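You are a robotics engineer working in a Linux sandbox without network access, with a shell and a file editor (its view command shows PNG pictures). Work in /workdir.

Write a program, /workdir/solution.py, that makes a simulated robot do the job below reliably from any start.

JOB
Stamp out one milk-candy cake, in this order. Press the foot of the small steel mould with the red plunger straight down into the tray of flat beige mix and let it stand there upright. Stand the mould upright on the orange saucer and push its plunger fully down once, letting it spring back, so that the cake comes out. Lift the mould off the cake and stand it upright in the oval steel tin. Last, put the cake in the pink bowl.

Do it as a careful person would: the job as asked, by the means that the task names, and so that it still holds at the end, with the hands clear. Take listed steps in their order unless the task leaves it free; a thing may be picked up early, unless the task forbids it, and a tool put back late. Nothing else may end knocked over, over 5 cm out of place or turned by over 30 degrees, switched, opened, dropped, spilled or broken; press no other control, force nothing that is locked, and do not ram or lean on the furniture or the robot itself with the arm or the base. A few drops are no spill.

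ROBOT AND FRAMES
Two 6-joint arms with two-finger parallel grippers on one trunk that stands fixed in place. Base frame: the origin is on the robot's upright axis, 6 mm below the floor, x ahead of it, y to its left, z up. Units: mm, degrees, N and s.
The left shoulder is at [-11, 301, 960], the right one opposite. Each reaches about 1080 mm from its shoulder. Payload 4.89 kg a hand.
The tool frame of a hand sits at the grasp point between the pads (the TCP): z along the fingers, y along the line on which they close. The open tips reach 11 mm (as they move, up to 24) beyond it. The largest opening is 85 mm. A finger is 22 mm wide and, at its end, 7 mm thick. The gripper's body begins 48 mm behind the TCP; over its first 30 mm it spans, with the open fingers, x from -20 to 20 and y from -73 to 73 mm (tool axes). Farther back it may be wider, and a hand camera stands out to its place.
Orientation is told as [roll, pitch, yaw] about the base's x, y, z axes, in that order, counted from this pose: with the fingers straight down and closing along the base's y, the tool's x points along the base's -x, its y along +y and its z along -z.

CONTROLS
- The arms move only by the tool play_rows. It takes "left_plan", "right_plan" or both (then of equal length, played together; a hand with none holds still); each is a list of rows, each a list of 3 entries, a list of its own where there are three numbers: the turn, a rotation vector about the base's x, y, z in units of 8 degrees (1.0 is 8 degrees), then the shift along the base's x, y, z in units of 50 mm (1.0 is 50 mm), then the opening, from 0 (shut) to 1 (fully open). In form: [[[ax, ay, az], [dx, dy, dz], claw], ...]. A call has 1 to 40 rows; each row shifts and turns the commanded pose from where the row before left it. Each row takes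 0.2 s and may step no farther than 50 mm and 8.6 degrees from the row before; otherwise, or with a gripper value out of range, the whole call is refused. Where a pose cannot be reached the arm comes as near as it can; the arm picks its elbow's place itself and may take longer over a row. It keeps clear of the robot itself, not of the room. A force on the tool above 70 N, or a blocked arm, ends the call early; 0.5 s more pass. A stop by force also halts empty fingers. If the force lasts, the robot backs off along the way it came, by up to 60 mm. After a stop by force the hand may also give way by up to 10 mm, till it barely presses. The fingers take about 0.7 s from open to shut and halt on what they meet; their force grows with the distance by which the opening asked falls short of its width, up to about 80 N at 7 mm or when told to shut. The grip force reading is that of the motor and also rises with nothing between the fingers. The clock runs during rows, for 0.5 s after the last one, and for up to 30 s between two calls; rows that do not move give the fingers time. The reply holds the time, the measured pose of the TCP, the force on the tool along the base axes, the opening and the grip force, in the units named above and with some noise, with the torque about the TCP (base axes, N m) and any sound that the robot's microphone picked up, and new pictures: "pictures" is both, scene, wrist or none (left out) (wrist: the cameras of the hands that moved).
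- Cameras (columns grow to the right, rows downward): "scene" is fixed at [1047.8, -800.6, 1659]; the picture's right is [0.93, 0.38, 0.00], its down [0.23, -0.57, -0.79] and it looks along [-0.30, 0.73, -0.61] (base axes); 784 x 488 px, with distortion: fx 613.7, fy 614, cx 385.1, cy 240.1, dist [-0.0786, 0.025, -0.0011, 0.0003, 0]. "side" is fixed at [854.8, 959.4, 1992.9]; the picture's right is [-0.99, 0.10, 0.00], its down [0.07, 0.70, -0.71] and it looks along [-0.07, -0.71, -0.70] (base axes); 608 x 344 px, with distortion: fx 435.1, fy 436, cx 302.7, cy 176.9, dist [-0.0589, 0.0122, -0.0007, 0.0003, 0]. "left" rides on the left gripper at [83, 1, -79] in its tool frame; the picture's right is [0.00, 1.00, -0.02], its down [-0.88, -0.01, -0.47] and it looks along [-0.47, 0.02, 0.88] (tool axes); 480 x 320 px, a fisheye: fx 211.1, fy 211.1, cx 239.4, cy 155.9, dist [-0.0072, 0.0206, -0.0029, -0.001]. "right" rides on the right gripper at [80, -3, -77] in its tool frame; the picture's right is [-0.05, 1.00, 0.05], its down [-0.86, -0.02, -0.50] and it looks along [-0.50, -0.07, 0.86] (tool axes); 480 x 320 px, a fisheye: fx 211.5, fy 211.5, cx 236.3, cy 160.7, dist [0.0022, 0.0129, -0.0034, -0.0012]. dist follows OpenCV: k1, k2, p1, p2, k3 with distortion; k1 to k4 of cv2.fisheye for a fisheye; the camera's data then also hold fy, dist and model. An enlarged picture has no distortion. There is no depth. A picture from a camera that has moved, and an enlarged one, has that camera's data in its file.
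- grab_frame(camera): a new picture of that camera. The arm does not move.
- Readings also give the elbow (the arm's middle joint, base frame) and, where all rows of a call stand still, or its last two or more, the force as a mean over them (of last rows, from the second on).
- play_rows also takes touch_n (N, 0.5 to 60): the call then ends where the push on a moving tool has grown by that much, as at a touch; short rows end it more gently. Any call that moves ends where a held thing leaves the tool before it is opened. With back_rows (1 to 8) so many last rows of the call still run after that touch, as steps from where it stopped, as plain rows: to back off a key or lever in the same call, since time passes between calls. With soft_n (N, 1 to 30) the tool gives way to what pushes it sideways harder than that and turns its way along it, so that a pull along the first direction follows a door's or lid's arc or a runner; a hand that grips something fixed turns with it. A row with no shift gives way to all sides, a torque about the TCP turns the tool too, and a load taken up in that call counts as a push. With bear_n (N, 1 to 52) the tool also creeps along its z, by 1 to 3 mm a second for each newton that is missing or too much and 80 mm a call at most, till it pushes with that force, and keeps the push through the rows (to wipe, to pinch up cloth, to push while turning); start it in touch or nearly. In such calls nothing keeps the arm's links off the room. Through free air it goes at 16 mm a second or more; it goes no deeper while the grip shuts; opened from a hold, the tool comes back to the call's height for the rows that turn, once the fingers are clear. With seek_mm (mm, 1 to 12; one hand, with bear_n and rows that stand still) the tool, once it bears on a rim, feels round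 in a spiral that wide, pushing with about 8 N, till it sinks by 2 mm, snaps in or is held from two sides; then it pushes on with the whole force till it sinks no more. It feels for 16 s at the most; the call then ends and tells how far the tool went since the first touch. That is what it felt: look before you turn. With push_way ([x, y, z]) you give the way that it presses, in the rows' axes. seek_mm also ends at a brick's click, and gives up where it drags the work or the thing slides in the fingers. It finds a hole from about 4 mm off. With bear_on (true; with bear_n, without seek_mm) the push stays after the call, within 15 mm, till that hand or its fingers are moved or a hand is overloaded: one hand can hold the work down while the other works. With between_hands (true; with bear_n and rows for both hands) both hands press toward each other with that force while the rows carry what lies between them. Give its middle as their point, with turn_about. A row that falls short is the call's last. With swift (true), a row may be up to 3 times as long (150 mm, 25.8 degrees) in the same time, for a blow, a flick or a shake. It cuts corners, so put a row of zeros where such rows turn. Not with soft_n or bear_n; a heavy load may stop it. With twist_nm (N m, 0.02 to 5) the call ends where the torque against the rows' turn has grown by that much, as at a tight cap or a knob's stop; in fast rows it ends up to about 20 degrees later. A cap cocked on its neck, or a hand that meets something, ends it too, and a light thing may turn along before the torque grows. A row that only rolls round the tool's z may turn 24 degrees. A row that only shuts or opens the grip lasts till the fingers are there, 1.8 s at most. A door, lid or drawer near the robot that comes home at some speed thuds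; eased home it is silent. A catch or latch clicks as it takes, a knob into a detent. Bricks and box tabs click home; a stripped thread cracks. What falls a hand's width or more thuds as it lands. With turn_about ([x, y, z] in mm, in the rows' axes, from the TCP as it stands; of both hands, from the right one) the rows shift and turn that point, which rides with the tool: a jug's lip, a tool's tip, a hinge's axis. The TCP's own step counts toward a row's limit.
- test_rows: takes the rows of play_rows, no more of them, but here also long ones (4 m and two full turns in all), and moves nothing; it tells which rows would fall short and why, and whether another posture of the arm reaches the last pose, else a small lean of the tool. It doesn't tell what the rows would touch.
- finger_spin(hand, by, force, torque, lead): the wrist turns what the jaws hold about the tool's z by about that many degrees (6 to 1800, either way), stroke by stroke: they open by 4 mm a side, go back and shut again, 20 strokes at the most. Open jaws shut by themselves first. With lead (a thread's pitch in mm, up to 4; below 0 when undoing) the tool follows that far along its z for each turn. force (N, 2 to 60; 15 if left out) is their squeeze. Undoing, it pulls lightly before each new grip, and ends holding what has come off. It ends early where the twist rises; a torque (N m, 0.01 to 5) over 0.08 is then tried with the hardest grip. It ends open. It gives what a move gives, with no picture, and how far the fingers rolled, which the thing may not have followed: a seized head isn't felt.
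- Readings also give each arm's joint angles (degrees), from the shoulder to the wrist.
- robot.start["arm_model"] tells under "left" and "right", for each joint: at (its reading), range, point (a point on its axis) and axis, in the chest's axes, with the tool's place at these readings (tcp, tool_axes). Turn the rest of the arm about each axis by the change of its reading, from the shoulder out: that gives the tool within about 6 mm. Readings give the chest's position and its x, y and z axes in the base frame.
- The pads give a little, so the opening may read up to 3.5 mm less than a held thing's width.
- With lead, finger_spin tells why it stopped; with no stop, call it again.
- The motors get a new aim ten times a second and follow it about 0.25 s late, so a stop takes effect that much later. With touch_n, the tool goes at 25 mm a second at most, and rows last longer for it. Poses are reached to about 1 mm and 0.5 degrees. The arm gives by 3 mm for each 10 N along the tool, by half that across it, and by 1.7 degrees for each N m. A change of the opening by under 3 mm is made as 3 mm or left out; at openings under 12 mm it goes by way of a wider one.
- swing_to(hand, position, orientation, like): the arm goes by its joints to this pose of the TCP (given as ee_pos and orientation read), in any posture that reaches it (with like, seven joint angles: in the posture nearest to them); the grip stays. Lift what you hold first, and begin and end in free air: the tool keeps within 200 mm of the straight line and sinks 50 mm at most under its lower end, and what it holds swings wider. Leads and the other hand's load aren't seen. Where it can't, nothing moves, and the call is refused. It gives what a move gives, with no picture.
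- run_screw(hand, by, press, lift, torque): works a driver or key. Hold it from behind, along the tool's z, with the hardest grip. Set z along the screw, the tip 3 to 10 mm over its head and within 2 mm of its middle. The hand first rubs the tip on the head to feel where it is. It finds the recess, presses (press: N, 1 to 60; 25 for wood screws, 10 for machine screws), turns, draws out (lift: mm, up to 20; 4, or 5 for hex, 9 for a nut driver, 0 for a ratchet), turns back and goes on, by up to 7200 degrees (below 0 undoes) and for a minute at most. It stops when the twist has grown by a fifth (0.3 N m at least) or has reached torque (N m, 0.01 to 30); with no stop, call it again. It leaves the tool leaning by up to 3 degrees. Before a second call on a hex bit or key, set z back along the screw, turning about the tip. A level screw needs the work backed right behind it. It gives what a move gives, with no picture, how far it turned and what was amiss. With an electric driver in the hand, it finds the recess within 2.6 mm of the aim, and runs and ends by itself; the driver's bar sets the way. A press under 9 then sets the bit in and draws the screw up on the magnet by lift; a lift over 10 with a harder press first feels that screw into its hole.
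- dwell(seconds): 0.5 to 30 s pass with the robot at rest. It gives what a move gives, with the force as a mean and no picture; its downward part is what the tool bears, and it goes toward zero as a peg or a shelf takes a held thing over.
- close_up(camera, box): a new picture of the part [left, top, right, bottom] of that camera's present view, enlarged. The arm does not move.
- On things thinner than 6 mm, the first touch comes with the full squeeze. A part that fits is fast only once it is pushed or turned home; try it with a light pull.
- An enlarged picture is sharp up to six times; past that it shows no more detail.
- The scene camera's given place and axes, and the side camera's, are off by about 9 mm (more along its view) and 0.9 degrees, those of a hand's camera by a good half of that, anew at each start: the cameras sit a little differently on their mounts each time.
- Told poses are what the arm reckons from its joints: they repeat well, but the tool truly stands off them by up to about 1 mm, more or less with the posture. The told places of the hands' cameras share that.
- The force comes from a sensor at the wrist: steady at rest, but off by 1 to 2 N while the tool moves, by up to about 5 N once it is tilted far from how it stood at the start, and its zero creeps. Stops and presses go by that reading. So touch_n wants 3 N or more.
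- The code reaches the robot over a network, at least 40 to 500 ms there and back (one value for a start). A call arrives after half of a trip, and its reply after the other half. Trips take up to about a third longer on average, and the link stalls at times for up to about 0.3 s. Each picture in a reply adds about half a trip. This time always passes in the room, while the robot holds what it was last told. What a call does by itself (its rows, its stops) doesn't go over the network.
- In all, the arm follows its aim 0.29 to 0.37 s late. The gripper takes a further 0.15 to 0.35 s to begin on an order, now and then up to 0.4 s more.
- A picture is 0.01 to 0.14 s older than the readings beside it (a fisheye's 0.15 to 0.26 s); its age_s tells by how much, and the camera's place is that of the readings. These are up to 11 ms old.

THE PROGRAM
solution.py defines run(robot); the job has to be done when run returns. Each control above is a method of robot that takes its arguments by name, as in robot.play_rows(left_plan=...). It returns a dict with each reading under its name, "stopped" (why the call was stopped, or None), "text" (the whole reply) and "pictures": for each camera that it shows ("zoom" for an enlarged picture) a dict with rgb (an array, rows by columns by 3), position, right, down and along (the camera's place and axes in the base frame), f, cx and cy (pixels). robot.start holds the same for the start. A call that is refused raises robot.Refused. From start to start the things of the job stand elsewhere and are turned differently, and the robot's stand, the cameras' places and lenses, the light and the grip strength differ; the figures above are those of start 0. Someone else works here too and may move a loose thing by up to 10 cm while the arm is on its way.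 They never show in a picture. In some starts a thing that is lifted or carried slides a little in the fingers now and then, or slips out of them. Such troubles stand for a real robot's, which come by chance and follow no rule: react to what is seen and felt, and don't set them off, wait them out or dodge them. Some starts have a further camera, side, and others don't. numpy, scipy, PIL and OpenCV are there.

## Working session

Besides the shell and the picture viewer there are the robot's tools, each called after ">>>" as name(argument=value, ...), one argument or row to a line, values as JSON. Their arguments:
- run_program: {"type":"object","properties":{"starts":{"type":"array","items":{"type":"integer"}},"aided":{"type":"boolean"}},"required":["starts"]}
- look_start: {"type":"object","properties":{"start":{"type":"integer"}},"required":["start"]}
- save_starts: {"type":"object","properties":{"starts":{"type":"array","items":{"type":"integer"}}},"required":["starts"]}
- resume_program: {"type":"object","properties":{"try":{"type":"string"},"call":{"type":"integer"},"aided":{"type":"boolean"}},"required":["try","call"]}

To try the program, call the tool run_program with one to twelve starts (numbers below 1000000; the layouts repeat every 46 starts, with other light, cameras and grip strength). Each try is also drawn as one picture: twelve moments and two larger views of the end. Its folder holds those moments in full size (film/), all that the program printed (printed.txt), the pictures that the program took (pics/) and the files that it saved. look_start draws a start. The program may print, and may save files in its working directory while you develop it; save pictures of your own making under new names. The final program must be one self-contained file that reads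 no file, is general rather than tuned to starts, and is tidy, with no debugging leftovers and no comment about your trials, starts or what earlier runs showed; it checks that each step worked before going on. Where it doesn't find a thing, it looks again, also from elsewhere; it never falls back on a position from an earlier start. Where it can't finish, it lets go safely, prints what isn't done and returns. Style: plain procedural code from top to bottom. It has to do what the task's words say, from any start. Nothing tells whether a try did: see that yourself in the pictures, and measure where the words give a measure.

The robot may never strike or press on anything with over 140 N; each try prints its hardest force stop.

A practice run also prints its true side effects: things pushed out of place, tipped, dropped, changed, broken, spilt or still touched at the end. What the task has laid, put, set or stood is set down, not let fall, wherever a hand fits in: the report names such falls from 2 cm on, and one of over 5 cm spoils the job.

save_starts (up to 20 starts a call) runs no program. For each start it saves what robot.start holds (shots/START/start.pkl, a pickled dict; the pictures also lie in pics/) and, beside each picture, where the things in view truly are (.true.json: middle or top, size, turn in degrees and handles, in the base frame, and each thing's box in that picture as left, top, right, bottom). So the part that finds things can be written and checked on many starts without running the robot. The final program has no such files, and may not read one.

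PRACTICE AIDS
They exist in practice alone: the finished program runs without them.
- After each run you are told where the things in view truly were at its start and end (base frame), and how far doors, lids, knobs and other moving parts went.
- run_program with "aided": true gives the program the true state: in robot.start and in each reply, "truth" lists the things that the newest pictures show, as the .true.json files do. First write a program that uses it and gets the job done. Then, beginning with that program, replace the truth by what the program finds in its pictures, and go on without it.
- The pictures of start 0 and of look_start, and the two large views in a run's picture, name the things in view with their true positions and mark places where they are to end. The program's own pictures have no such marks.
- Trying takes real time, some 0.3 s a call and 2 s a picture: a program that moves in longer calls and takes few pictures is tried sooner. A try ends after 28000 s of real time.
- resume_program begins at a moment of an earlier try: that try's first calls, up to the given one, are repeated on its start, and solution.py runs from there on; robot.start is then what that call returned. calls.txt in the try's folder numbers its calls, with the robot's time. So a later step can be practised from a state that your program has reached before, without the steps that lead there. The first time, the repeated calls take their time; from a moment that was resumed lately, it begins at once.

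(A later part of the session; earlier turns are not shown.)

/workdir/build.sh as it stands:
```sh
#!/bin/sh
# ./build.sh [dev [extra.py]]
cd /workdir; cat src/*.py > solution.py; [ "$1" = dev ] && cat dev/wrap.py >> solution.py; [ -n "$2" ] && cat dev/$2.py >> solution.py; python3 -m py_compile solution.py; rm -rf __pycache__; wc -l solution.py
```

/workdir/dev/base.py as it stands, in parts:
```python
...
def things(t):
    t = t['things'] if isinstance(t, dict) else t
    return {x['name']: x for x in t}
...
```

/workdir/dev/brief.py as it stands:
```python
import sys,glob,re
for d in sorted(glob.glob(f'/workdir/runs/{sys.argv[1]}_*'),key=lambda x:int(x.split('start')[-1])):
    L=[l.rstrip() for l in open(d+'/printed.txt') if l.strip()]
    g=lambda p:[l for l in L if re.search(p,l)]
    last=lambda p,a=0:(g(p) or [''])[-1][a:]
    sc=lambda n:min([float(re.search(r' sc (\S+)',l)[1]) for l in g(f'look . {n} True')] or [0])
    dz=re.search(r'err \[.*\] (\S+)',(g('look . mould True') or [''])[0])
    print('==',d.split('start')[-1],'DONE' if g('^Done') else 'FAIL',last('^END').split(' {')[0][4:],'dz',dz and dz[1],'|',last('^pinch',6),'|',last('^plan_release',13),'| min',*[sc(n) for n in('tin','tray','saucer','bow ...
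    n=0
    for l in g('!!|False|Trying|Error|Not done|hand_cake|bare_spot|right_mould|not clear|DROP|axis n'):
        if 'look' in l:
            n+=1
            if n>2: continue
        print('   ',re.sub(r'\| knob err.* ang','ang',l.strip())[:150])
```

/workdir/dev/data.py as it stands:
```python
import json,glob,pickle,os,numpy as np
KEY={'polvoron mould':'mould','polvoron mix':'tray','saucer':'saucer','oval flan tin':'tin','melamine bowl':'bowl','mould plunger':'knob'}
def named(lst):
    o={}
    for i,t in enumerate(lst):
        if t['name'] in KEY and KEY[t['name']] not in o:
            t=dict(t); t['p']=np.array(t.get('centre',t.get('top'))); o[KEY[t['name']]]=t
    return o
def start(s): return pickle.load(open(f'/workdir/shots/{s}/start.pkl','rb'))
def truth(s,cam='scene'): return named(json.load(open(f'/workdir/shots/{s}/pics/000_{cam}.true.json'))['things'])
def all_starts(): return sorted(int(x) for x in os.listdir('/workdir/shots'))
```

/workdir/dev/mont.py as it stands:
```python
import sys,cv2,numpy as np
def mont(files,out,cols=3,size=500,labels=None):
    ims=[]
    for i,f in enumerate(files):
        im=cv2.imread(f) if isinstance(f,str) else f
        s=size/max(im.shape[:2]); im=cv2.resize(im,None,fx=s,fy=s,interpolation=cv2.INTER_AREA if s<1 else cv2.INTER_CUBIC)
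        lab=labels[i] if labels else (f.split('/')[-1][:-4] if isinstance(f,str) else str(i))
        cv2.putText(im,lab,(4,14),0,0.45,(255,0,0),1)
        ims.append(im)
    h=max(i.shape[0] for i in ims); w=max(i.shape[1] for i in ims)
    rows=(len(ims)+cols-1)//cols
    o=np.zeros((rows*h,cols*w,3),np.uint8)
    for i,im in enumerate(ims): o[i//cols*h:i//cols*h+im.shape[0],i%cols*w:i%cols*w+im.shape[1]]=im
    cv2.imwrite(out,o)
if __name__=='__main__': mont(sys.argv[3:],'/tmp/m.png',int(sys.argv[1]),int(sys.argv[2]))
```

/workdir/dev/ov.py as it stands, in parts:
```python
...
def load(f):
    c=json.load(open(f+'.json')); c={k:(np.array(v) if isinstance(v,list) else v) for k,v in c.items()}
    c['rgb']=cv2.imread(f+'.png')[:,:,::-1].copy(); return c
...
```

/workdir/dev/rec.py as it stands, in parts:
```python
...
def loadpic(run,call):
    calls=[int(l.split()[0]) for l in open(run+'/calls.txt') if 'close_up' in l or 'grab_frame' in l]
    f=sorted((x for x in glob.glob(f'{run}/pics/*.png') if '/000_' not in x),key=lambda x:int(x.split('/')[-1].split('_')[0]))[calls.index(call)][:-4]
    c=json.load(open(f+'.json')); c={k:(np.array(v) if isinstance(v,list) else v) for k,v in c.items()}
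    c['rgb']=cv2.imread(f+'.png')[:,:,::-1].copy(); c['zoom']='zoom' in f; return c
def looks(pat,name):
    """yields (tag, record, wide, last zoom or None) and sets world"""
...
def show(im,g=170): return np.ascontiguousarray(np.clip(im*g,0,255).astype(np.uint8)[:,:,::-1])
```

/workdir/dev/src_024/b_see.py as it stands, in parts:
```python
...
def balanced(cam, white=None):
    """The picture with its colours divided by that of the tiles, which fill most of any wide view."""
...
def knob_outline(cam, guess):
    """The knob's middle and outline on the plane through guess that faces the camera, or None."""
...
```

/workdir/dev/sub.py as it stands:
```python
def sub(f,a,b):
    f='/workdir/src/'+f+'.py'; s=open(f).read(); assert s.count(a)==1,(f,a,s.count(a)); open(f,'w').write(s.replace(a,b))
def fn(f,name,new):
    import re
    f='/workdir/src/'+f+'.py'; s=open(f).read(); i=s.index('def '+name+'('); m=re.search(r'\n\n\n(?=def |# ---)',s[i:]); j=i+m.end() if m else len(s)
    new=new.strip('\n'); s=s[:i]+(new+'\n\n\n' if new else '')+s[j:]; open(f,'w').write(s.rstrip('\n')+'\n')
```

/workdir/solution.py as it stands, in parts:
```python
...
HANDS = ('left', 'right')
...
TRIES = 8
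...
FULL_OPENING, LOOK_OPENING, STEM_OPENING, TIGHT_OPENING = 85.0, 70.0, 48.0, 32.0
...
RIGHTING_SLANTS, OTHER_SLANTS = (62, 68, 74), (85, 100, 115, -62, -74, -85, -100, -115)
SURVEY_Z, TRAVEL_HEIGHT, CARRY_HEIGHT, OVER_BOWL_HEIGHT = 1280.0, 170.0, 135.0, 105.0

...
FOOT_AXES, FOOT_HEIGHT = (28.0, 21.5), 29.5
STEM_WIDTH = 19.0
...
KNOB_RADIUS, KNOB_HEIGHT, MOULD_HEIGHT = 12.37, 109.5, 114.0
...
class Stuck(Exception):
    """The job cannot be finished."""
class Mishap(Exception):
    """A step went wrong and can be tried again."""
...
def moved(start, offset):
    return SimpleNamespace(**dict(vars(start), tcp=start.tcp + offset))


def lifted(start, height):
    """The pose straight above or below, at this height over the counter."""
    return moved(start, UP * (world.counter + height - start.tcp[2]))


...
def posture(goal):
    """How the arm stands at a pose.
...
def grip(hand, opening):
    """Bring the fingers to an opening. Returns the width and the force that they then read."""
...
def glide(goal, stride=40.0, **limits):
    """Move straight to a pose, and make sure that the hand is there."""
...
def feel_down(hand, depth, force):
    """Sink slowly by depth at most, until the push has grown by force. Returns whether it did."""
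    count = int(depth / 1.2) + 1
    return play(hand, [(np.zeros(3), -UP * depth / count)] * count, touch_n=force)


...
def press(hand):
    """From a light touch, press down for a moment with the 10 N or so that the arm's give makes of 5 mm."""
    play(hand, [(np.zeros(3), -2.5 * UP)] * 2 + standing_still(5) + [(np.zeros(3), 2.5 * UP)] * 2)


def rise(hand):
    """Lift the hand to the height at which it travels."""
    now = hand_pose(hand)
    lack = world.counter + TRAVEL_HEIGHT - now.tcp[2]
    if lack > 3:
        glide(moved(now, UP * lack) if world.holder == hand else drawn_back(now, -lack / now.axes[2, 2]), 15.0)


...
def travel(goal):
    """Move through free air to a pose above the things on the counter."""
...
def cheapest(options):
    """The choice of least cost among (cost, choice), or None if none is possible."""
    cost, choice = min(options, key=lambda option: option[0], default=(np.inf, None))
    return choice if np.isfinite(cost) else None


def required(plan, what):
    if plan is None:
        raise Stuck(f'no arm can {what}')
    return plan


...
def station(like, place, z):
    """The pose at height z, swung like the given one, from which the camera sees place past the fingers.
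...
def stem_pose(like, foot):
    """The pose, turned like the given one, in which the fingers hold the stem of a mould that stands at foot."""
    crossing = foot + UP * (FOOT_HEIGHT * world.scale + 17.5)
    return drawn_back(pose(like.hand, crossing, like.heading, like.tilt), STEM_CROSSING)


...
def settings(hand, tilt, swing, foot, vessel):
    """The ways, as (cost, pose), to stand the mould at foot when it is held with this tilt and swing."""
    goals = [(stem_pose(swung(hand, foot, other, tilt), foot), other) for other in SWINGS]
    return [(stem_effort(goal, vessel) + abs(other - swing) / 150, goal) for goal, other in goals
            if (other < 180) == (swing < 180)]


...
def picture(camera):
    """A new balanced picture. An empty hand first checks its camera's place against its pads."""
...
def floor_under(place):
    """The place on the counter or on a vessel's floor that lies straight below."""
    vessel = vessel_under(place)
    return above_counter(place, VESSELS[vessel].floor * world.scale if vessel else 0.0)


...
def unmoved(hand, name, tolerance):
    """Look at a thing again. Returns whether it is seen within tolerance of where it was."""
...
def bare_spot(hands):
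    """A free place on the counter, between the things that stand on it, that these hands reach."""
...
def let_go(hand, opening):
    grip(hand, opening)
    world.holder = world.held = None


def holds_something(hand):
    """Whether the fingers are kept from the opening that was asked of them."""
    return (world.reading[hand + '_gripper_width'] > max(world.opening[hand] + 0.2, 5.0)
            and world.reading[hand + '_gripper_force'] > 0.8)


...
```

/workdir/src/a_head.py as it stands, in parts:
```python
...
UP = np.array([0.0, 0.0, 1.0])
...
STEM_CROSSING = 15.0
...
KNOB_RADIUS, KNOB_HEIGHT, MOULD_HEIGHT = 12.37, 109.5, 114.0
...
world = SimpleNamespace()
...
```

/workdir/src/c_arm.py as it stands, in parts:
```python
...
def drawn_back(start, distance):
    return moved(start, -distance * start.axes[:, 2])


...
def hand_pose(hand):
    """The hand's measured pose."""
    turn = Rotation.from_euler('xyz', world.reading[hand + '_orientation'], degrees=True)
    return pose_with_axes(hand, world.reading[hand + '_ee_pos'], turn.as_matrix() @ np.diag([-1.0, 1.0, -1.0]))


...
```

```bash
cd /workdir; grep -v '^ *$' runs/030_start252/printed.txt | grep -B6 -A5 "changed by" | cut -c1-170; grep -B2 "changed by" runs/030_start252/moves.txt | cut -c1-190 | head -20; echo; grep -v '^ *$' runs/030_start253/printed.txt | tail -24 | cut -c1-170; awk '$1>196' runs/030_start253/moves.txt | cut -c1-190; grep -n "def knob_outline" -A48 src/b_see.py; grep -n "def knob_candidates" -A26 src/b_see.py
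```

```text
   37 look l mould True sw313 t45 h102 [1035.7  190.1  846.9] yaw 48 sc 0.00 sz 0.000 d 0.8 | err [0.7 3.1] -2.1 yaw 2 tilt 0
close_on_stem l sw315 t45 b0 span759
knob_in_hand [ 40.4  -0.5 -25.1]
[42 t70] set_mould left tray
   44 look l tray True sw346 t45 h135 [751.3 474.4 863.9] yaw 36 sc 0.79 sz 1.000 d 3.5 | err [0.3 1.4] 14.9 yaw 1 tilt 0
knob_in_hand [ 40.7  -0.4 -25.8]
Trying again, because stopped in row 2 (left hand): the force on the tool changed by as much as was asked; the commanded pose now lies on the row's line, as far along as 
[49 t84] set_mould left tray
   51 look l tray True sw346 t45 h135 [752.4 473.2 863.9] yaw 36 sc 0.79 sz 1.000 d 1.6 | err [1.4 0.2] 14.9 yaw 1 tilt 0
knob_in_hand [ 34.1  -0.4 -12.1]
feel_down True h86.4 F[-0.7, -5.2, 2.1]
   57 look l tray True sw346 t45 h86 [745.1 472.1 863.9] yaw 32 sc 0.79 sz 1.000 d 7.4 | err [-5.9 -0.9] 14.9 yaw -3 tilt 0
45 t77.5 left n8 [740.9, 473.5, 982.4] [0.1, 45.0, -175.0] F[-0.5, -5.2, -0.1] w17.2 gf27.6 q[-19.5, 19.8, 0.0, 115.0, 178.8, 79.7, 169.6] None []
47 t79.2 left n4 [741.0, 473.5, 963.8] [0.1, 45.0, -175.0] F[-0.9, -5.4, 0.2] w17.2 gf28.0 q[-19.5, 21.8, 0.0, 115.8, 181.6, 79.7, 169.6] None []
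48 t81.5 left n3 [741.5, 473.5, 933.4] [0.1, 45.1, -175.0] F[-1.0, -5.3, 2.2] w17.2 gf27.3 q[-19.5, 25.3, 0.0, 116.8, 186.3, 79.7, 169.6] stopped in row 2 (left hand): the force on the tool 
--
54 t90.4 left n3 [736.6, 472.1, 977.7] [0.1, 45.3, -174.7] F[-0.3, -5.2, 0.6] w17.2 gf27.7 q[-19.5, 19.8, 0.0, 116.1, 180.3, 79.9, 169.9] None []
55 t93.0 left n3 [737.1, 472.0, 941.0] [-0.4, 44.9, -175.1] F[-0.6, -5.4, -0.1] w17.2 gf27.8 q[-19.3, 23.9, 0.0, 117.2, 185.2, 80.3, 169.7] None []
56 t96.0 left n21 [736.8, 472.3, 933.3] [0.1, 45.3, -174.7] F[-0.7, -5.2, 2.1] w17.2 gf27.6 q[-19.5, 25.0, 0.0, 117.7, 187.1, 79.9, 169.9] stopped in row 12 (left hand): the force on the too
--
84 t142.5 left n6 [460.6, 647.0, 951.6] [-0.4, 44.7, -68.3] F[-0.9, 2.4, 1.4] w17.2 gf27.5 q[-25.0, 8.0, 0.0, 123.9, 134.6, 134.6, -94.3] None []
85 t145.1 left n3 [462.1, 645.9, 914.9] [0.2, 44.9, -67.8] F[-0.1, 3.0, 1.3] w17.2 gf28.1 q[-24.8, 12.5, 0.0, 126.1, 141.4, 134.8, -93.9] None []
86 t147.7 left n21 [462.1, 646.1, 906.9] [0.2, 45.0, -67.8] F[-0.1, 2.3, 2.3] w17.2 gf27.4 q[-24.8, 13.5, 0.0, 126.5, 142.8, 134.9, -93.9] stopped in row 10 (left hand): the force on the too
--
157 t239.1 left n6 [834.7, 260.2, 950.8] [0.4, 45.5, -155.9] F[-0.9, -4.0, 0.7] w17.2 gf27.9 q[8.6, 37.6, 0.0, 90.4, 168.8, 112.3, -155.8] None []
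158 t241.8 left n3 [835.0, 260.1, 912.7] [0.1, 44.8, -156.1] F[-0.6, -4.1, 1.2] w17.2 gf27.6 q[8.5, 40.8, 0.0, 91.1, 171.9, 112.1, -155.8] None []
159 t244.2 left n21 [835.0, 260.2, 906.0] [0.1, 44.7, -156.1] F[-0.8, -4.0, 2.1] w17.2 gf28.1 q[8.5, 41.3, 0.0, 91.3, 172.6, 112.0, -155.8] stopped in row 9 (left hand): the force on the too
--
169 t264.8 left n7 [461.7, 648.1, 913.0] [0.1, 24.9, -65.2] F[0.2, 1.7, 1.3] w45.2 gf0.1 q[-33.7, 6.6, 0.0, 124.4, 135.2, 114.5, -99.9] None []
172 t267.2 left n5 [461.5, 649.5, 898.8] [0.1, 24.9, -65.2] F[-0.7, 1.8, 1.3] w45.2 gf0.1 q[-33.9, 8.2, 0.0, 125.3, 137.8, 114.5, -100.1] None []
173 t272.0 left n27 [461.8, 649.5, 877.7] [0.0, 24.9, -65.2] F[-0.5, 1.6, 1.6] w45.2 gf0.4 q[-33.9, 10.8, 0.0, 126.5, 141.5, 114.6, -100.0] stopped in row 21 (left hand): the force on the to
--

   167 axis n3 knob [  286.7 -1132.2    11.1] a [-51.   85.2 -11.7] sc 0.38 | knob err [ 1.4 -0.6  1.8] [ 3.7 -0.8  0.5] ang 1.8 stem err [5.  0.1 1.6]
[167 t298] right_mould
[167 t298] bare_spot
close_on_stem r sw207 t-35 b-1 span558
feel_down True h49.3 F[-0.8, -2.7, 4.8]
[183 t357] find mould
  !! mould moved [  310. -1180.   826.] -> [ 490. -963.  849.] tilt 0 calls 169..185
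   195 axis n3 knob [ 492.2 -963.    93.6] a [  1.4   2.1 100. ] sc 0.34 | knob err [ 0.9 -0.2  0.3] [ 2.2  0.  -2.5] ang 1.5 stem err [ 1.4 -1.2 -2.5]
   197 look r mould True sw345 t24 h191 [ 490.4 -963.   809.9] yaw 11 sc 0.00 sz 0.000 d 1.9 | err [0.4 0. ] 0.9 yaw -1 tilt 0
   200 look r mould True sw332 t45 h170 [ 491.  -962.8  809.9] yaw 12 sc 0.00 sz 0.000 d 0.7 | err [1.  0.2] 0.9 yaw 0 tilt 0
   203 look r mould True sw336 t45 h101 [ 490.  -962.7  809.9] yaw 12 sc 0.00 sz 0.000 d 1.0 | err [-0.   0.3] 0.9 yaw 0 tilt 0
close_on_stem r sw338 t45 b0 span447
knob_in_hand [ 38.1   0.2 -23. ]
[208 t387] set_mould right saucer
   210 look r saucer True sw272 t45 h135 [ 330.9 -585.   814.8] yaw 0 sc 0.81 sz 0.940 d 3.9 | err [ 4.9 -3. ] 5.8 yaw -53 tilt 0
knob_in_hand [ 38.4  -0.  -23.2]
Trying again, because stopped in row 3 (right hand): the force on the tool changed by as much as was asked; the commanded pose now lies on the row's line, as far along as
[215 t401] set_mould right saucer
   217 look r saucer True sw266 t45 h135 [ 329.6 -585.   814.8] yaw 0 sc 0.83 sz 0.940 d 1.3 | err [ 3.6 -3. ] 5.8 yaw -53 tilt 0
knob_in_hand [ 38.8   0.2 -24. ]
Trying again, because stopped in row 2 (right hand): the force on the tool changed by as much as was asked; the commanded pose now lies on the row's line, as far along as
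Not done: standing it on the saucer, pushing its plunger, standing it in the tin, putting the cake in the bowl; a step went wrong too often.
[221 t411] empty_hands
END calls 229 pics 89 t 442.0 scale 0.888 counter 809.9 {'right': array([-3.3,  5.9, -0.7])} cpu 25
198 t373.2 right n6 [467.1, -838.8, 979.4] [0.2, 45.4, 101.2] F[-0.2, -1.4, 2.4] w84.8 gf0.1 q[-51.0, 12.7, 0.0, 125.4, 180.0, 109.6, -159.7] None []
201 t375.8 right n6 [479.9, -907.1, 910.4] [-0.2, 44.9, 100.9] F[-0.9, -1.7, 2.3] w48.1 gf0.0 q[-55.0, 26.7, 0.0, 119.4, 188.5, 106.6, -162.5] None []
204 t380.3 right n4 [487.8, -952.4, 864.2] [-0.2, 45.0, 100.9] F[-0.2, -1.1, 3.0] w48.1 gf0.1 q[-57.2, 35.7, 0.0, 113.8, 192.3, 105.1, -164.1] None []
205 t382.7 right n4 [487.8, -952.4, 864.3] [0.1, 45.1, 101.1] F[-0.2, -0.6, 2.7] w16.8 gf73.7 q[-57.1, 35.8, 0.0, 113.7, 192.4, 105.4, -164.2] None []
207 t385.4 right n8 [487.7, -953.0, 894.2] [0.1, 45.1, 101.1] F[-0.9, -1.1, 2.1] w16.8 gf73.3 q[-57.1, 32.1, 0.0, 113.5, 188.5, 105.4, -164.2] None []
208 t387.4 right n6 [488.0, -951.9, 944.9] [0.1, 45.1, 101.1] F[-0.4, -1.6, 1.3] w16.8 gf73.8 q[-57.0, 26.2, 0.0, 112.3, 181.4, 105.4, -164.1] None []
209 t391.2 right n15 [506.5, -571.0, 945.0] [-0.2, 44.8, 77.6] F[-1.1, -1.7, 2.1] w16.8 gf73.8 q[-14.2, 10.1, 0.0, 122.4, 134.7, 134.8, -92.8] None []
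211 t393.9 right n8 [335.0, -574.8, 945.2] [0.5, 44.9, 69.5] F[-0.6, -1.7, 2.8] w16.8 gf73.5 q[-22.7, -11.0, 0.0, 143.2, 133.7, 134.9, -92.6] None []
213 t396.2 right n6 [333.6, -575.3, 913.8] [-0.1, 45.1, 69.1] F[-1.2, -1.5, 2.9] w16.8 gf73.8 q[-22.7, -5.9, 0.0, 146.2, 142.3, 135.1, -92.7] None []
214 t398.7 right n3 [334.7, -574.9, 881.1] [-0.2, 45.2, 69.1] F[-1.5, -1.8, 4.9] w16.8 gf73.8 q[-22.6, 0.9, 0.0, 148.3, 151.1, 135.1, -92.5] stopped in row 3 (right hand): the force on the t
215 t401.3 right n9 [334.7, -574.8, 979.7] [-0.1, 45.1, 69.1] F[-1.0, -1.4, 2.7] w16.8 gf73.8 q[-22.6, -15.8, 0.0, 140.3, 126.3, 135.1, -92.5] None []
216 t404.0 right n9 [511.0, -590.6, 944.5] [0.0, 45.1, 69.9] F[-1.1, -1.2, 3.2] w16.8 gf73.8 q[-16.3, 12.6, 0.0, 117.5, 126.2, 135.0, -84.5] None []
218 t406.7 right n8 [335.3, -575.6, 944.7] [-0.4, 44.8, 62.9] F[-1.4, -1.5, 2.9] w16.8 gf74.0 q[-22.9, -9.7, 0.0, 140.5, 127.2, 134.7, -84.5] None []
220 t409.0 right n6 [333.4, -575.0, 913.5] [-0.1, 45.2, 63.2] F[-2.2, -2.0, 4.2] w16.8 gf73.7 q[-22.7, -4.9, 0.0, 143.2, 134.2, 135.1, -84.3] None []
221 t411.4 right n3 [334.0, -576.0, 881.3] [0.4, 45.1, 63.5] F[-1.0, -1.8, 5.7] w16.8 gf73.7 q[-22.9, 1.0, 0.0, 145.1, 142.0, 134.9, -84.5] stopped in row 2 (right hand): the force on the to
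222 t414.0 right n9 [334.1, -575.7, 980.1] [0.6, 45.0, 63.6] F[-1.7, -1.5, 2.9] w16.8 gf73.8 q[-22.9, -13.9, 0.0, 137.0, 118.8, 134.9, -84.5] None []
223 t418.1 right n16 [487.8, -952.1, 979.5] [-0.3, 45.0, 100.8] F[-0.2, -1.5, 1.3] w16.8 gf73.6 q[-57.2, 22.5, 0.0, 111.1, 176.5, 105.1, -164.1] None []
224 t426.9 right n40 [487.8, -952.7, 879.7] [-0.3, 45.0, 100.8] F[-0.6, -1.1, 1.8] w16.8 gf73.4 q[-57.2, 33.8, 0.0, 113.7, 190.4, 105.0, -164.1] None []
225 t429.3 right n9 [488.0, -952.8, 864.4] [-0.3, 45.1, 100.9] F[-0.5, -1.8, 3.7] w16.8 gf73.8 q[-57.2, 35.8, 0.0, 113.7, 192.5, 105.1, -164.1] stopped in row 9 (right hand): the force on th
226 t431.3 right n4 [488.0, -952.8, 864.5] [-0.3, 45.1, 100.9] F[-0.7, -1.1, 3.1] w31.9 gf0.1 q[-57.2, 35.7, 0.0, 113.8, 192.5, 105.0, -164.1] None []
227 t434.8 right n13 [465.1, -839.1, 979.9] [-0.3, 45.1, 100.8] F[-1.3, -2.0, 2.5] w31.9 gf0.0 q[-51.4, 12.3, 0.0, 125.6, 179.6, 108.9, -159.7] None []
228 t440.6 right n25 [329.3, -600.1, 1278.4] [0.1, 0.1, -58.1] F[0.3, 0.2, -0.3] w31.9 gf0.0 q[-58.3, -22.1, 0.0, 86.9, 64.8, 89.9, -0.2] None []
229 t442.0 right n3 [329.4, -600.0, 1280.4] [0.1, 0.1, -58.0] F[0.4, 0.0, 0.4] w31.9 gf0.1 q[-58.3, -22.0, 0.0, 86.5, 64.5, 89.9, -0.2] None []
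231:def knob_outline(cam, guess):
232-    """The knob's middle and outline on the plane through guess that faces the camera, or None."""
233-    pitch, half = 0.25, 35.0
234-    sight = unit(guess - cam['position'])
235-    across = unit(np.cross(cam['down'], sight))
236-    plane = np.array([across, np.cross(sight, across)])
237-    steps = np.arange(-half, half, pitch)
238-    image, seen = sample(cam, guess + np.stack(np.meshgrid(steps, steps), -1) @ plane)
239-    well_in_view = cv2.erode(seen.astype(np.uint8), np.ones((11, 11))) > 0
240-    for colour in ('knob', 'reddish'):
241-        mask = cv2.morphologyEx((colour_mask(image, colour) * seen).astype(np.uint8), cv2.MORPH_OPEN, np.ones((3, 3)))
242-        contours = cv2.findContours(mask, cv2.RETR_EXTERNAL, cv2.CHAIN_APPROX_NONE)[0]
243-        for contour in sorted(contours, key=cv2.contourArea, reverse=True)[:3]:
244-            hull = cv2.convexHull(contour)
245-            filled = cv2.fillPoly(np.zeros_like(mask), [hull], 1)
246-            rim = cv2.findContours(filled, cv2.RETR_EXTERNAL, cv2.CHAIN_APPROX_NONE)[0][0][:, 0]
247-            uncut = well_in_view[rim[:, 1], rim[:, 0]]
248-            whole = uncut.mean() > 0.58 and 4 < rim.min() and rim.max() < len(steps) - 5
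249-            wide = max(cv2.minAreaRect(hull)[1]) * pitch / (2 * KNOB_RADIUS * world.scale)
250-            if whole and 0.5 < wide < 1.8 and cv2.contourArea(contour) > 0.85 * cv2.contourArea(hull):
251-                outward = rim - rim.mean(0)
252-                outward /= np.linalg.norm(outward, axis=1, keepdims=True)
253-                rim = rim + outward * edge_along(image, rim, outward, 4)[:, None]
254-                middle, sides, _ = cv2.fitEllipse(rim[uncut].astype(np.float32))
255-                return guess + (np.array(middle) * pitch - half) @ plane, np.sort(sides) * pitch / 2
256-    return None
257-
258-
259-def mould_yaw(cam, foot):
260-    """The heading of the cross bar of a mould that stands at foot."""
261-    pitch, reach = 0.6, 3
262-    bar_edges, foot_edges = (edge_layers(*top_view(cam, foot + UP * height * world.scale, 40, pitch)[:2])
263-                             for height in (BAR_HEIGHT, FOOT_HEIGHT))
264-    arm = np.linspace(14, BAR_AXES[0] - 1, 12)
265-    sides = [(along, across, 90) for along in np.r_[-arm, arm] for across in (-BAR_AXES[1], BAR_AXES[1])]
266-    ends = [(along, across, 0) for along in (-BAR_AXES[0], BAR_AXES[0]) for across in np.linspace(-4, 4, 8)]
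267-    along, across, normal = np.transpose(sides + ends)
268-    scores = []
269-    for yaw in range(180):
270-        bar = (np.outer(along, level(yaw)) + np.outer(across, level(yaw + 90))) * world.scale / pitch
271-        score = (0.6 * edge_match(bar_edges, bar, np.radians(yaw + normal), reach)
272-                 + 0.4 * edge_match(foot_edges, *outline(np.array(FOOT_AXES) * world.scale / pitch, yaw), reach))
273-        scores.append(float(score.max()))
274-    return float(gaussian_filter1d(scores, 2.0, mode='wrap').argmax())
275-
276-
277-def mould_outline(sights):
278-    """Points on the mould's outline along each of many lines of sight, and the way it runs there, in its own axes."""
279-    arm = np.linspace(13, BAR_AXES[0] - 2, 4)
195:def knob_candidates(cam, near, within, height):
196-    """Places of the red spots in a balanced picture that are as big as the knob, the most like it first."""
197-    pitch = 1.5
198-    image, seen, places = top_view(cam, above_counter(near, height), within, pitch)
199-    reddish = colour_mask(image, 'reddish') * seen
200-    radius = KNOB_RADIUS * world.scale / pitch
201-    spots = []
202-    for mask in (colour_mask(image, 'knob') * seen, reddish):
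203-        mask = cv2.morphologyEx(mask.astype(np.uint8), cv2.MORPH_CLOSE, np.ones((3, 3)))
204-        for contour in cv2.findContours(mask, cv2.RETR_EXTERNAL, cv2.CHAIN_APPROX_NONE)[0]:
205-            narrow, wide = (np.sort(cv2.minAreaRect(contour)[1]) + 1) / (2 * radius)
206-            column, row = contour[:, 0].mean(0).round().astype(int)
207-            if narrow < 0.25 or not 0.6 < wide < 2.0 or not in_working_range(places[row, column]):
208-                continue
209-            area = cv2.contourArea(contour) + len(contour) / 2
210-            red_nearby = reddish[max(0, row - 20):row + 21, max(0, column - 20):column + 21].sum() / area - 1
211-            fullness = area / (np.pi * narrow * wide * radius ** 2)
212-            unlike = abs(narrow - 1) + 0.5 * abs(wide - 1.15) + abs(fullness - 1) + min(abs(red_nearby) / 2, 0.8)
213-            spots.append((unlike, places[row, column]))
214-    distinct = []
215-    for unlike, place in sorted(spots, key=lambda spot: spot[0]):
216-        if unlike < 1.7 and all(apart(place, other) > 20 for other in distinct):
217-            distinct.append(place)
218-    return distinct
219-
220-
221-def edge_along(image, starts, directions, span):
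```

```bash
cd /workdir && cat > /tmp/k.py <<'EOF'
exec(open('/workdir/dev/rec.py').read())
import re
ims=[]
for run in ('runs/030_start249','runs/030_start253'):
    Ls=[L for L in pickle.load(open(run+'/looks.pkl','rb')) if L['name']!='axis' and L['pics']]
    M={}
    for l in open(run+'/moves.txt'):
        m=re.match(r'(\d+) t\S+ (\w+) n\d+ (\[.*?\]) (\[.*?\]) F\[.*?\] w(\S+) gf(\S+)',l)
        M[int(m[1])]=(m[2],np.array(eval(m[3])),eval(m[4]),float(m[5]),float(m[6]))
    n=0
    for l in open(run+'/calls.txt'):
        c=int(l.split()[0])
        if 'grab_frame' in l and c-1 in M and 21<M[c-1][3]<27 and M[c-1][4]>15 and n<3:
            hand,p,o,w,f=M[c-1]; L=[L for L in Ls if L['pics'][0]<c][-1]; n+=1
            world.base={'left':np.array([60,420,960.]),'right':np.array([60,-420,960.])}
            world.counter,world.scale=L['counter'],L['scale']; world.reading={hand+'_ee_pos':p,hand+'_orientation':o}
            cam=balanced(loadpic(run,c)); now=hand_pose(hand); cam['position']=cam['position']+now.axes@L['error']
            for up in (62,30,0):
                knob=drawn_back(now,-STEM_CROSSING).tcp+UP*up; found=knob_outline(cam,knob)
                print(run[-3:],c,w,up,found and cam['position']+(found[0]-cam['position'])*KNOB_RADIUS*world.scale/found[1][1]-drawn_back(now,-STEM_CROSSING).tcp)
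            ims.append(show(cam['rgb']))
cv2.imwrite('/tmp/m.png',np.vstack([np.hstack(ims[:3]),np.hstack(ims[3:6])])[::1,::1])
EOF
python3 /tmp/k.py; grep "changed by" runs/030_start249/moves.txt | cut -c1-110 | head -4
```

```text
249 73 25.1 62 [ 1.6 -0.4 18.6]
249 73 25.1 30 [-0.1  1.1  3.5]
249 73 25.1 0 [-0.1  1.1  2.7]
249 75 25.1 62 [ 1.8 -0.3 20.8]
249 75 25.1 30 [-0.2  0.4  6.9]
249 75 25.1 0 [-0.3  0.5  6.1]
249 82 25.1 62 [ 2.1 -0.3 17.9]
249 82 25.1 30 [0.4 1.1 3.7]
249 82 25.1 0 [0.3 1.1 3.1]
253 79 22.1 62 None
253 79 22.1 30 [ 0.9  3.5 -7.7]
253 79 22.1 0 [ 0.9  3.5 -8.2]
253 81 22.1 62 None
253 81 22.1 30 [ 1.9  3.8 -9.8]
253 81 22.1 0 [ 2.1  3.9 -9.8]
253 88 22.1 62 None
253 88 22.1 30 [ 0.9  3.2 -8. ]
253 88 22.1 0 [ 1.1  3.2 -8.4]
49 t79.9 left n21 [473.7, 697.5, 1027.3] [0.3, 44.8, -73.7] F[0.7, -0.5, 1.1] w19.2 gf27.7 q[-30.3, 3.5, 0.0, 
78 t123.8 left n3 [199.8, 936.5, 1061.4] [0.4, 45.3, -37.9] F[2.6, -1.4, 7.7] w25.1 gf28.1 q[-72.0, 4.8, 0.0, 
89 t139.3 left n3 [115.6, 999.7, 1062.0] [0.0, 45.4, -39.2] F[3.8, -0.8, 7.6] w25.1 gf27.0 q[-83.5, 8.5, 0.0, 
99 t154.3 left n3 [34.1, 1065.8, 1072.9] [0.6, 45.9, -41.6] F[0.8, -0.5, 3.2] w25.7 gf26.9 q[-93.4, 13.5, 0.0,
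```

View /tmp/m.png

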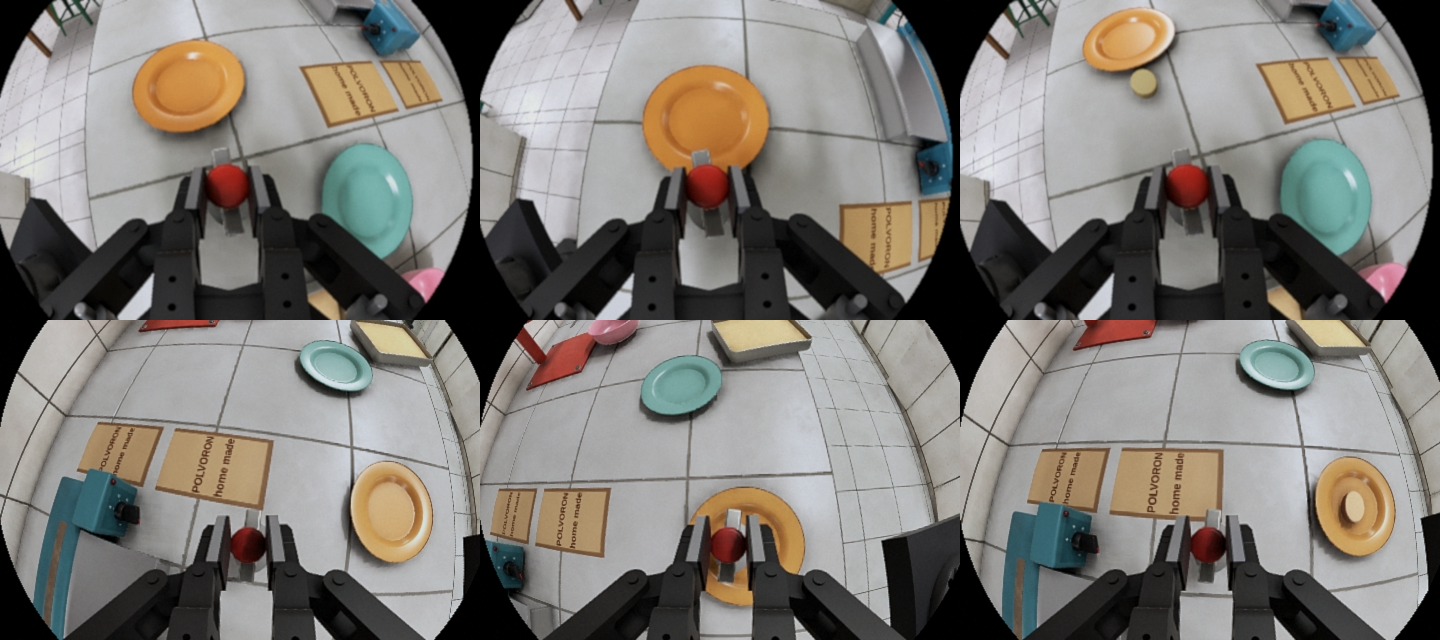

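```bash
cd /workdir && python3 - <<'EOF'
exec(open('dev/sub.py').read())
sub('a_head',"1280.0, 170.0, 135.0, 105.0","1280.0, 170.0, 145.0, 105.0")
fn('f_job','knob_in_hand','''
def hangs_by_knob(hand):
    return world.reading[hand + '_gripper_width'] > (STEM_WIDTH / 2 + KNOB_RADIUS) * world.scale


def knob_in_hand(hand):
    """Where the held mould's knob is, in tool axes."""
    if not holds_something(hand):
        raise Mishap('the mould is not in the fingers')
    now, cam = hand_pose(hand), picture(hand)
    above_pads = 0.0 if hangs_by_knob(hand) else (KNOB_HEIGHT - FOOT_HEIGHT) * world.scale - 17.5
    knob = drawn_back(now, -STEM_CROSSING).tcp + UP * above_pads
    for _ in range(2):
        found = knob_outline(cam, knob)
        if found:
            middle, half_axes = found
            knob = cam['position'] + (middle - cam['position']) * KNOB_RADIUS * world.scale / half_axes[1]
    return (knob - now.tcp) @ now.axes


def slide_in_fingers(hand):
    """How far the held mould has slid since it was taken."""
    return hand_pose(hand).axes @ (knob_in_hand(hand) - world.knob_in_hand)


def keep_foot_clear(hand):
    """Lift the held mould by as much as it has slid down. Returns the height at which to carry it."""
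    height = CARRY_HEIGHT + max(0.0, -slide_in_fingers(hand)[2])
    if hand_pose(hand).tcp[2] < world.counter + height - 5:
        glide(lifted(hand_pose(hand), height), 15.0)
    return height
''')
fn('f_job','set_mould','''
def lower_mould(goal, vessel):
    """Bring the held mould straight down on its foot. If it hangs by its knob, stop just short of pushing on that."""
    glide(moved(goal, UP * 45), 10.0)
    glide(moved(goal, UP * 8), touch_n=5)
    if hangs_by_knob(goal.hand):
        feel_down(goal.hand, 4, 3)
        return
    if not feel_down(goal.hand, 25, 10 if vessel == 'tray' else 4):
        raise Mishap('the mould met nothing to stand on')
    if vessel in ('tray', 'saucer') and not unmoved(goal.hand, vessel, 18):
        raise Mishap(f'the {vessel} is no longer under the mould')
    if vessel == 'tray':
        press(goal.hand)


def set_mould(hand, vessel):
    """Stand the held mould on the vessel, or on the counter if only the other arm reaches the vessel."""
    for _ in range(TRIES):
        height, now = keep_foot_clear(hand), hand_pose(hand)
        tilt = 5.0 * round(now.tilt / 5)
        foot = world.things[vessel].place if vessel else bare_spot(HANDS)
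        goal = cheapest(settings(hand, tilt, posture(now).swing, foot, vessel))
        if goal is None and vessel:
            vessel = None
            continue
        travel(station(required(goal, 'set the mould down'), foot, world.counter + height))
        if vessel is None or unmoved(hand, vessel, 6):
            break
    else:
        raise Stuck(f'the {vessel} does not stay in one place')
    goal = stem_pose(goal, world.things[vessel].place if vessel else foot)
    world.things['mould'].place = floor_under(drawn_back(goal, -STEM_CROSSING).tcp)
    travel(lifted(goal, keep_foot_clear(hand)))
    lower_mould(moved(goal, -slide_in_fingers(hand)), vessel)
    unpressed = vessel == 'tray' and hangs_by_knob(hand)
    let_go(hand, STEM_OPENING)
    glide(drawn_back(hand_pose(hand), 15), 5.0)
    rise(hand)
    for name in (vessel, 'mould') if vessel else ('mould',):
        unmoved(hand, name, 10)
    if unpressed:
        raise Mishap('the mould hung by its knob and could not be pressed into the mix')
''')
EOF
cat > dev/hang.py <<'EOF'


# ================= test: the mould slides down in the fingers
_set_mould = set_mould
_drops = {'tray': 1, 'saucer': 1, 'tin': 1}
def set_mould(hand, vessel):
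    if _drops.get(vessel):
        _drops[vessel] -= 1
        g = world.grasp; by = ((KNOB_HEIGHT - FOOT_HEIGHT) * world.scale - 17.5)
        glide(moved(g, UP * 10), 15.0); feel_down(hand, 15, 3); grip(hand, 48.0); glide(drawn_back(g, 50), 10.0)
        glide(drawn_back(moved(g, UP * by), 50), 15.0); glide(moved(g, UP * by), 10.0); grip(hand, 0.0); glide(lifted(g, CARRY_HEIGHT + 20), 10.0)
        print('DROPPED to knob', vessel, world.reading[hand + '_gripper_width'])
    return _set_mould(hand, vessel)
EOF
./build.sh; awk 'length>120' solution.py; ./build.sh dev hang
```

```text
1550 solution.py
1644 solution.py
```

>>> run_program(
  starts=[249,253,236],
  aided=true,
)

```text
start 249: the program ran to its end; ended at 374 s after 227 calls; force stops 0; side effects: none; picture: runs/031_start249/film.png
truly, at the start (base frame, mm): polvoron mould middle [818.0, 474.0, 995.0], turned 60.0 degrees; polvoron mix top [469.0, 709.0, 968.0], turned -134.0 degrees; saucer middle [190.0, 945.0, 959.0], turned 161.0 degrees; mould plunger middle [818.0, 474.0, 1061.0], slid to -0.0 (shut 0.0, open 13.0); oval flan tin middle [867.0, 305.0, 969.0], turned -13.0 degrees; melamine bowl middle [616.0, 820.0, 979.0], turned -145.0 degrees; tray of polvoron mix middle [469.0, 709.0, 966.0], turned -134.0 degrees
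truly, at the end (base frame, mm): polvoron mould middle [867.0, 310.0, 1000.0], turned 21.0 degrees; polvoron mix top [469.0, 709.0, 968.0], turned -134.0 degrees; saucer middle [190.0, 945.0, 959.0], turned 161.0 degrees; mould plunger middle [867.0, 310.0, 1065.0], slid to -0.0 (shut 0.0, open 13.0); oval flan tin middle [867.0, 305.0, 969.0], turned -13.0 degrees; melamine bowl middle [678.0, 796.0, 979.0], turned -145.0 degrees; tray of polvoron mix middle [469.0, 709.0, 966.0], turned -134.0 degrees
truly, parts that move: mould plunger slides from 0 (shut) to 13 (open) mm: -0 at the start, -0 to 13 on the way, -0 at the end; bowl cabinet right drawer slides from 0 (shut) to 354 (open) mm: 0 at the start, 0 to 0 on the way, 0 at the end; ice crusher lid turns from 0 (shut) to 110 (open) degrees: -0 at the start, -0 to -0 on the way, -0 at the end; ice crusher crank turns from 0 (shut) to 360 (open) degrees: 0 at the start, 0 to 0 on the way, 0 at the end; bowl cabinet left drawer slides from 0 (shut) to 354 (open) mm: 0 at the start, 0 to 0 on the way, 0 at the end; baking cabinet right drawer slides from 0 (shut) to 354 (open) mm: 0 at the start, 0 to 0 on the way, 0 at the end; sealer time dial turns from 0 (shut) to 240 (open) degrees: 0 at the start, 0 to 0 on the way, 0 at the end; baking cabinet left drawer slides from 0 (shut) to 354 (open) mm: 0 at the start, 0 to 0 on the way, 0 at the end

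start 253: the program ran to its end; ended at 251 s after 115 calls; force stops 0; side effects: polvoron mould tipped; polvoron mould on the floor; picture: runs/031_start253/film.png
truly, at the start (base frame, mm): polvoron mould middle [318.0, -1143.0, 849.0], turned 13.0 degrees; polvoron mix top [315.0, -943.0, 826.0], turned -166.0 degrees; saucer middle [403.0, -584.0, 818.0], turned 66.0 degrees; mould plunger middle [318.0, -1143.0, 906.0], slid to -0.0 (shut 0.0, open 11.0); oval flan tin middle [286.0, -1439.0, 826.0], turned -91.0 degrees; melamine bowl middle [618.0, -1039.0, 836.0], turned -4.0 degrees
truly, at the end (base frame, mm): polvoron mould middle [-691.0, -1145.0, 9.0], turned 163.0 degrees; polvoron mix top [315.0, -943.0, 826.0], turned -166.0 degrees; saucer middle [403.0, -584.0, 818.0], turned 66.0 degrees; oval flan tin middle [286.0, -1439.0, 826.0], turned -91.0 degrees; melamine bowl middle [618.0, -1039.0, 836.0], turned -4.0 degrees
truly, parts that move: mould plunger slides from 0 (shut) to 11 (open) mm: -0 at the start, -0 to 0.1 on the way, -0 at the end; bowl cabinet left drawer slides from 0 (shut) to 306 (open) mm: 0 at the start, 0 to 0 on the way, 0 at the end; bowl cabinet right drawer slides from 0 (shut) to 306 (open) mm: 53.8 at the start, 53.8 to 53.8 on the way, 53.8 at the end; ice crusher lid turns from 0 (shut) to 110 (open) degrees: -0 at the start, -0 to -0 on the way, -0 at the end; ice crusher crank turns from 0 (shut) to 360 (open) degrees: 0 at the start, 0 to 0 on the way, 0 at the end; sealer arm turns from 0 (shut) to 50 (open) degrees: -0 at the start, -0 to -0 on the way, -0 at the end

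start 236: the program ran to its end; ended at 376 s after 228 calls; force stops 0; side effects: none; picture: runs/031_start236/film.png
truly, at the start (base frame, mm): polvoron mould middle [929.0, -421.0, 966.0], turned -43.0 degrees; polvoron mix top [775.0, -100.0, 939.0], turned -162.0 degrees; saucer middle [831.0, 276.0, 931.0], turned -161.0 degrees; mould plunger middle [929.0, -421.0, 1030.0], slid to -0.0 (shut 0.0, open 13.0); oval flan tin middle [767.0, -397.0, 940.0], turned -120.0 degrees; melamine bowl middle [1017.0, -138.0, 950.0], turned -99.0 degrees
truly, at the end (base frame, mm): polvoron mould middle [771.0, -402.0, 970.0], turned -21.0 degrees; polvoron mix top [775.0, -100.0, 939.0], turned -162.0 degrees; saucer middle [830.0, 276.0, 931.0], turned -161.0 degrees; mould plunger middle [771.0, -402.0, 1034.0], slid to -0.0 (shut 0.0, open 13.0); oval flan tin middle [767.0, -397.0, 940.0], turned -120.0 degrees; melamine bowl middle [1017.0, -138.0, 950.0], turned -99.0 degrees
truly, parts that move: mould plunger slides from 0 (shut) to 13 (open) mm: -0 at the start, -0 to 12.6 on the way, -0 at the end; ice crusher lid turns from 0 (shut) to 110 (open) degrees: -0 at the start, -0 to -0 on the way, -0 at the end; ice crusher crank turns from 0 (shut) to 360 (open) degrees: 0 at the start, 0 to 0 on the way, 0 at the end; bowl cabinet right drawer slides from 0 (shut) to 344 (open) mm: 0 at the start, 0 to 0 on the way, 0 at the end; bowl cabinet left drawer slides from 0 (shut) to 344 (open) mm: 32 at the start, 32 to 32 on the way, 32 at the end; baking cabinet right drawer slides from 0 (shut) to 344 (open) mm: 0 at the start, 0 to 0 on the way, 0 at the end; sealer time dial turns from 0 (shut) to 240 (open) degrees: 0 at the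 start, 0 to 0 on the way, 0 at the end; baking cabinet left drawer slides from 0 (shut) to 344 (open) mm: 0 at the start, 0 to 0 on the way, 0 at the end
```

```bash
cd /workdir && python3 dev/brief.py 031 | cut -c1-170; grep -h -A7 "DROPPED" runs/031_*/printed.txt | grep "knob_in\|feel" | paste - - - - | cut -c1-170
```

```text
== 236 DONE calls 228 pics 84 t 376.2 scale 1.008 counter 919.9 dz -1.1 | seen 34.8 read 33.9 asked 33.1 gf 3.5 | 42.5 r sw346 t38 b0 span785 fall 6 | min 0.49 0.57 0.65 
    DROPPED to knob tray 24.9
    feel_down False h143.1 F[1.0, -0.5, -0.1]
    Trying again, because the mould hung by its knob and could not be pressed into the mix
    DROPPED to knob saucer 24.9
    feel_down False h129.2 F[0.4, -0.3, -0.4]
    DROPPED to knob tin 24.9
    feel_down False h131.9 F[0.6, -0.6, -0.5]
== 249 DONE calls 227 pics 85 t 373.5 scale 1.027 counter 948.9 dz -0.1 | seen 34.2 read 34.7 asked 33.9 gf 2.3 | 25.0 l sw14 t25 b0 span559 fall 2 | min 0.48 0.6 0.63 0.
    DROPPED to knob tray 25.7
    feel_down False h148.2 F[-0.2, -0.3, 0.1]
    Trying again, because the mould hung by its knob and could not be pressed into the mix
    DROPPED to knob saucer 25.7
    feel_down False h132.8 F[1.0, -0.1, -0.8]
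    DROPPED to knob tin 25.7
    feel_down False h131.9 F[-1.3, -0.8, -1.0]
    !! bowl moved [616. 820. 979.] -> [678. 796. 979.] tilt 0 calls 207..209
== 253 FAIL calls 115 pics 48 t 250.6 scale 0.888 counter 809.9 dz 0.9 |  |  | min 0.59 0.6 0.69 0.77 0
    DROPPED to knob tray 22.1
    Trying again, because stopped in row 5 (right hand): the held thing left the tool; the commanded pose is now the measured one
    Not done: pressing the mould into the mix, standing it on the saucer, pushing its plunger, standing it in the tin, putting the cake in the bowl; the m
knob_in_hand [ 3.  -1.4 14.3]	knob_in_hand [ 2.1 -1.2 13.2]	knob_in_hand [ 1.8 -1.3 13.8]	feel_down False h143.1 F[1.0, -0.5, -0.1]
knob_in_hand [ 2.  -1.4 14.6]	knob_in_hand [ 0.7 -0.8 15.5]	knob_in_hand [ 2.7 -0.2 14.4]	feel_down False h129.2 F[0.4, -0.3, -0.4]
knob_in_hand [-0.6 -0.7 18.6]	knob_in_hand [-1.7 -1.4 16.4]	knob_in_hand [-1.7 -1.3 16.3]	feel_down False h131.9 F[0.6, -0.6, -0.5]
knob_in_hand [ 2.6  0.3 11.4]	knob_in_hand [ 0.3  0.7 14.2]	knob_in_hand [-0.4  0.9 15. ]	feel_down False h148.2 F[-0.2, -0.3, 0.1]
knob_in_hand [-0.5  0.7 16.8]	knob_in_hand [ 0.5  1.1 15.5]	knob_in_hand [ 1.2  0.7 14.3]	feel_down False h132.8 F[1.0, -0.1, -0.8]
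knob_in_hand [ 1.2  0.7 15. ]	knob_in_hand [ 2.9  0.2 12.8]	knob_in_hand [-0.5 -0.1 14.6]	feel_down False h131.9 F[-1.3, -0.8, -1.0]
knob_in_hand [ 3.7 -0.9 10.3]	knob_in_hand [ 0.7  0.1 13.7]	knob_in_hand [ 0.9 -0.3 13.1]	
```

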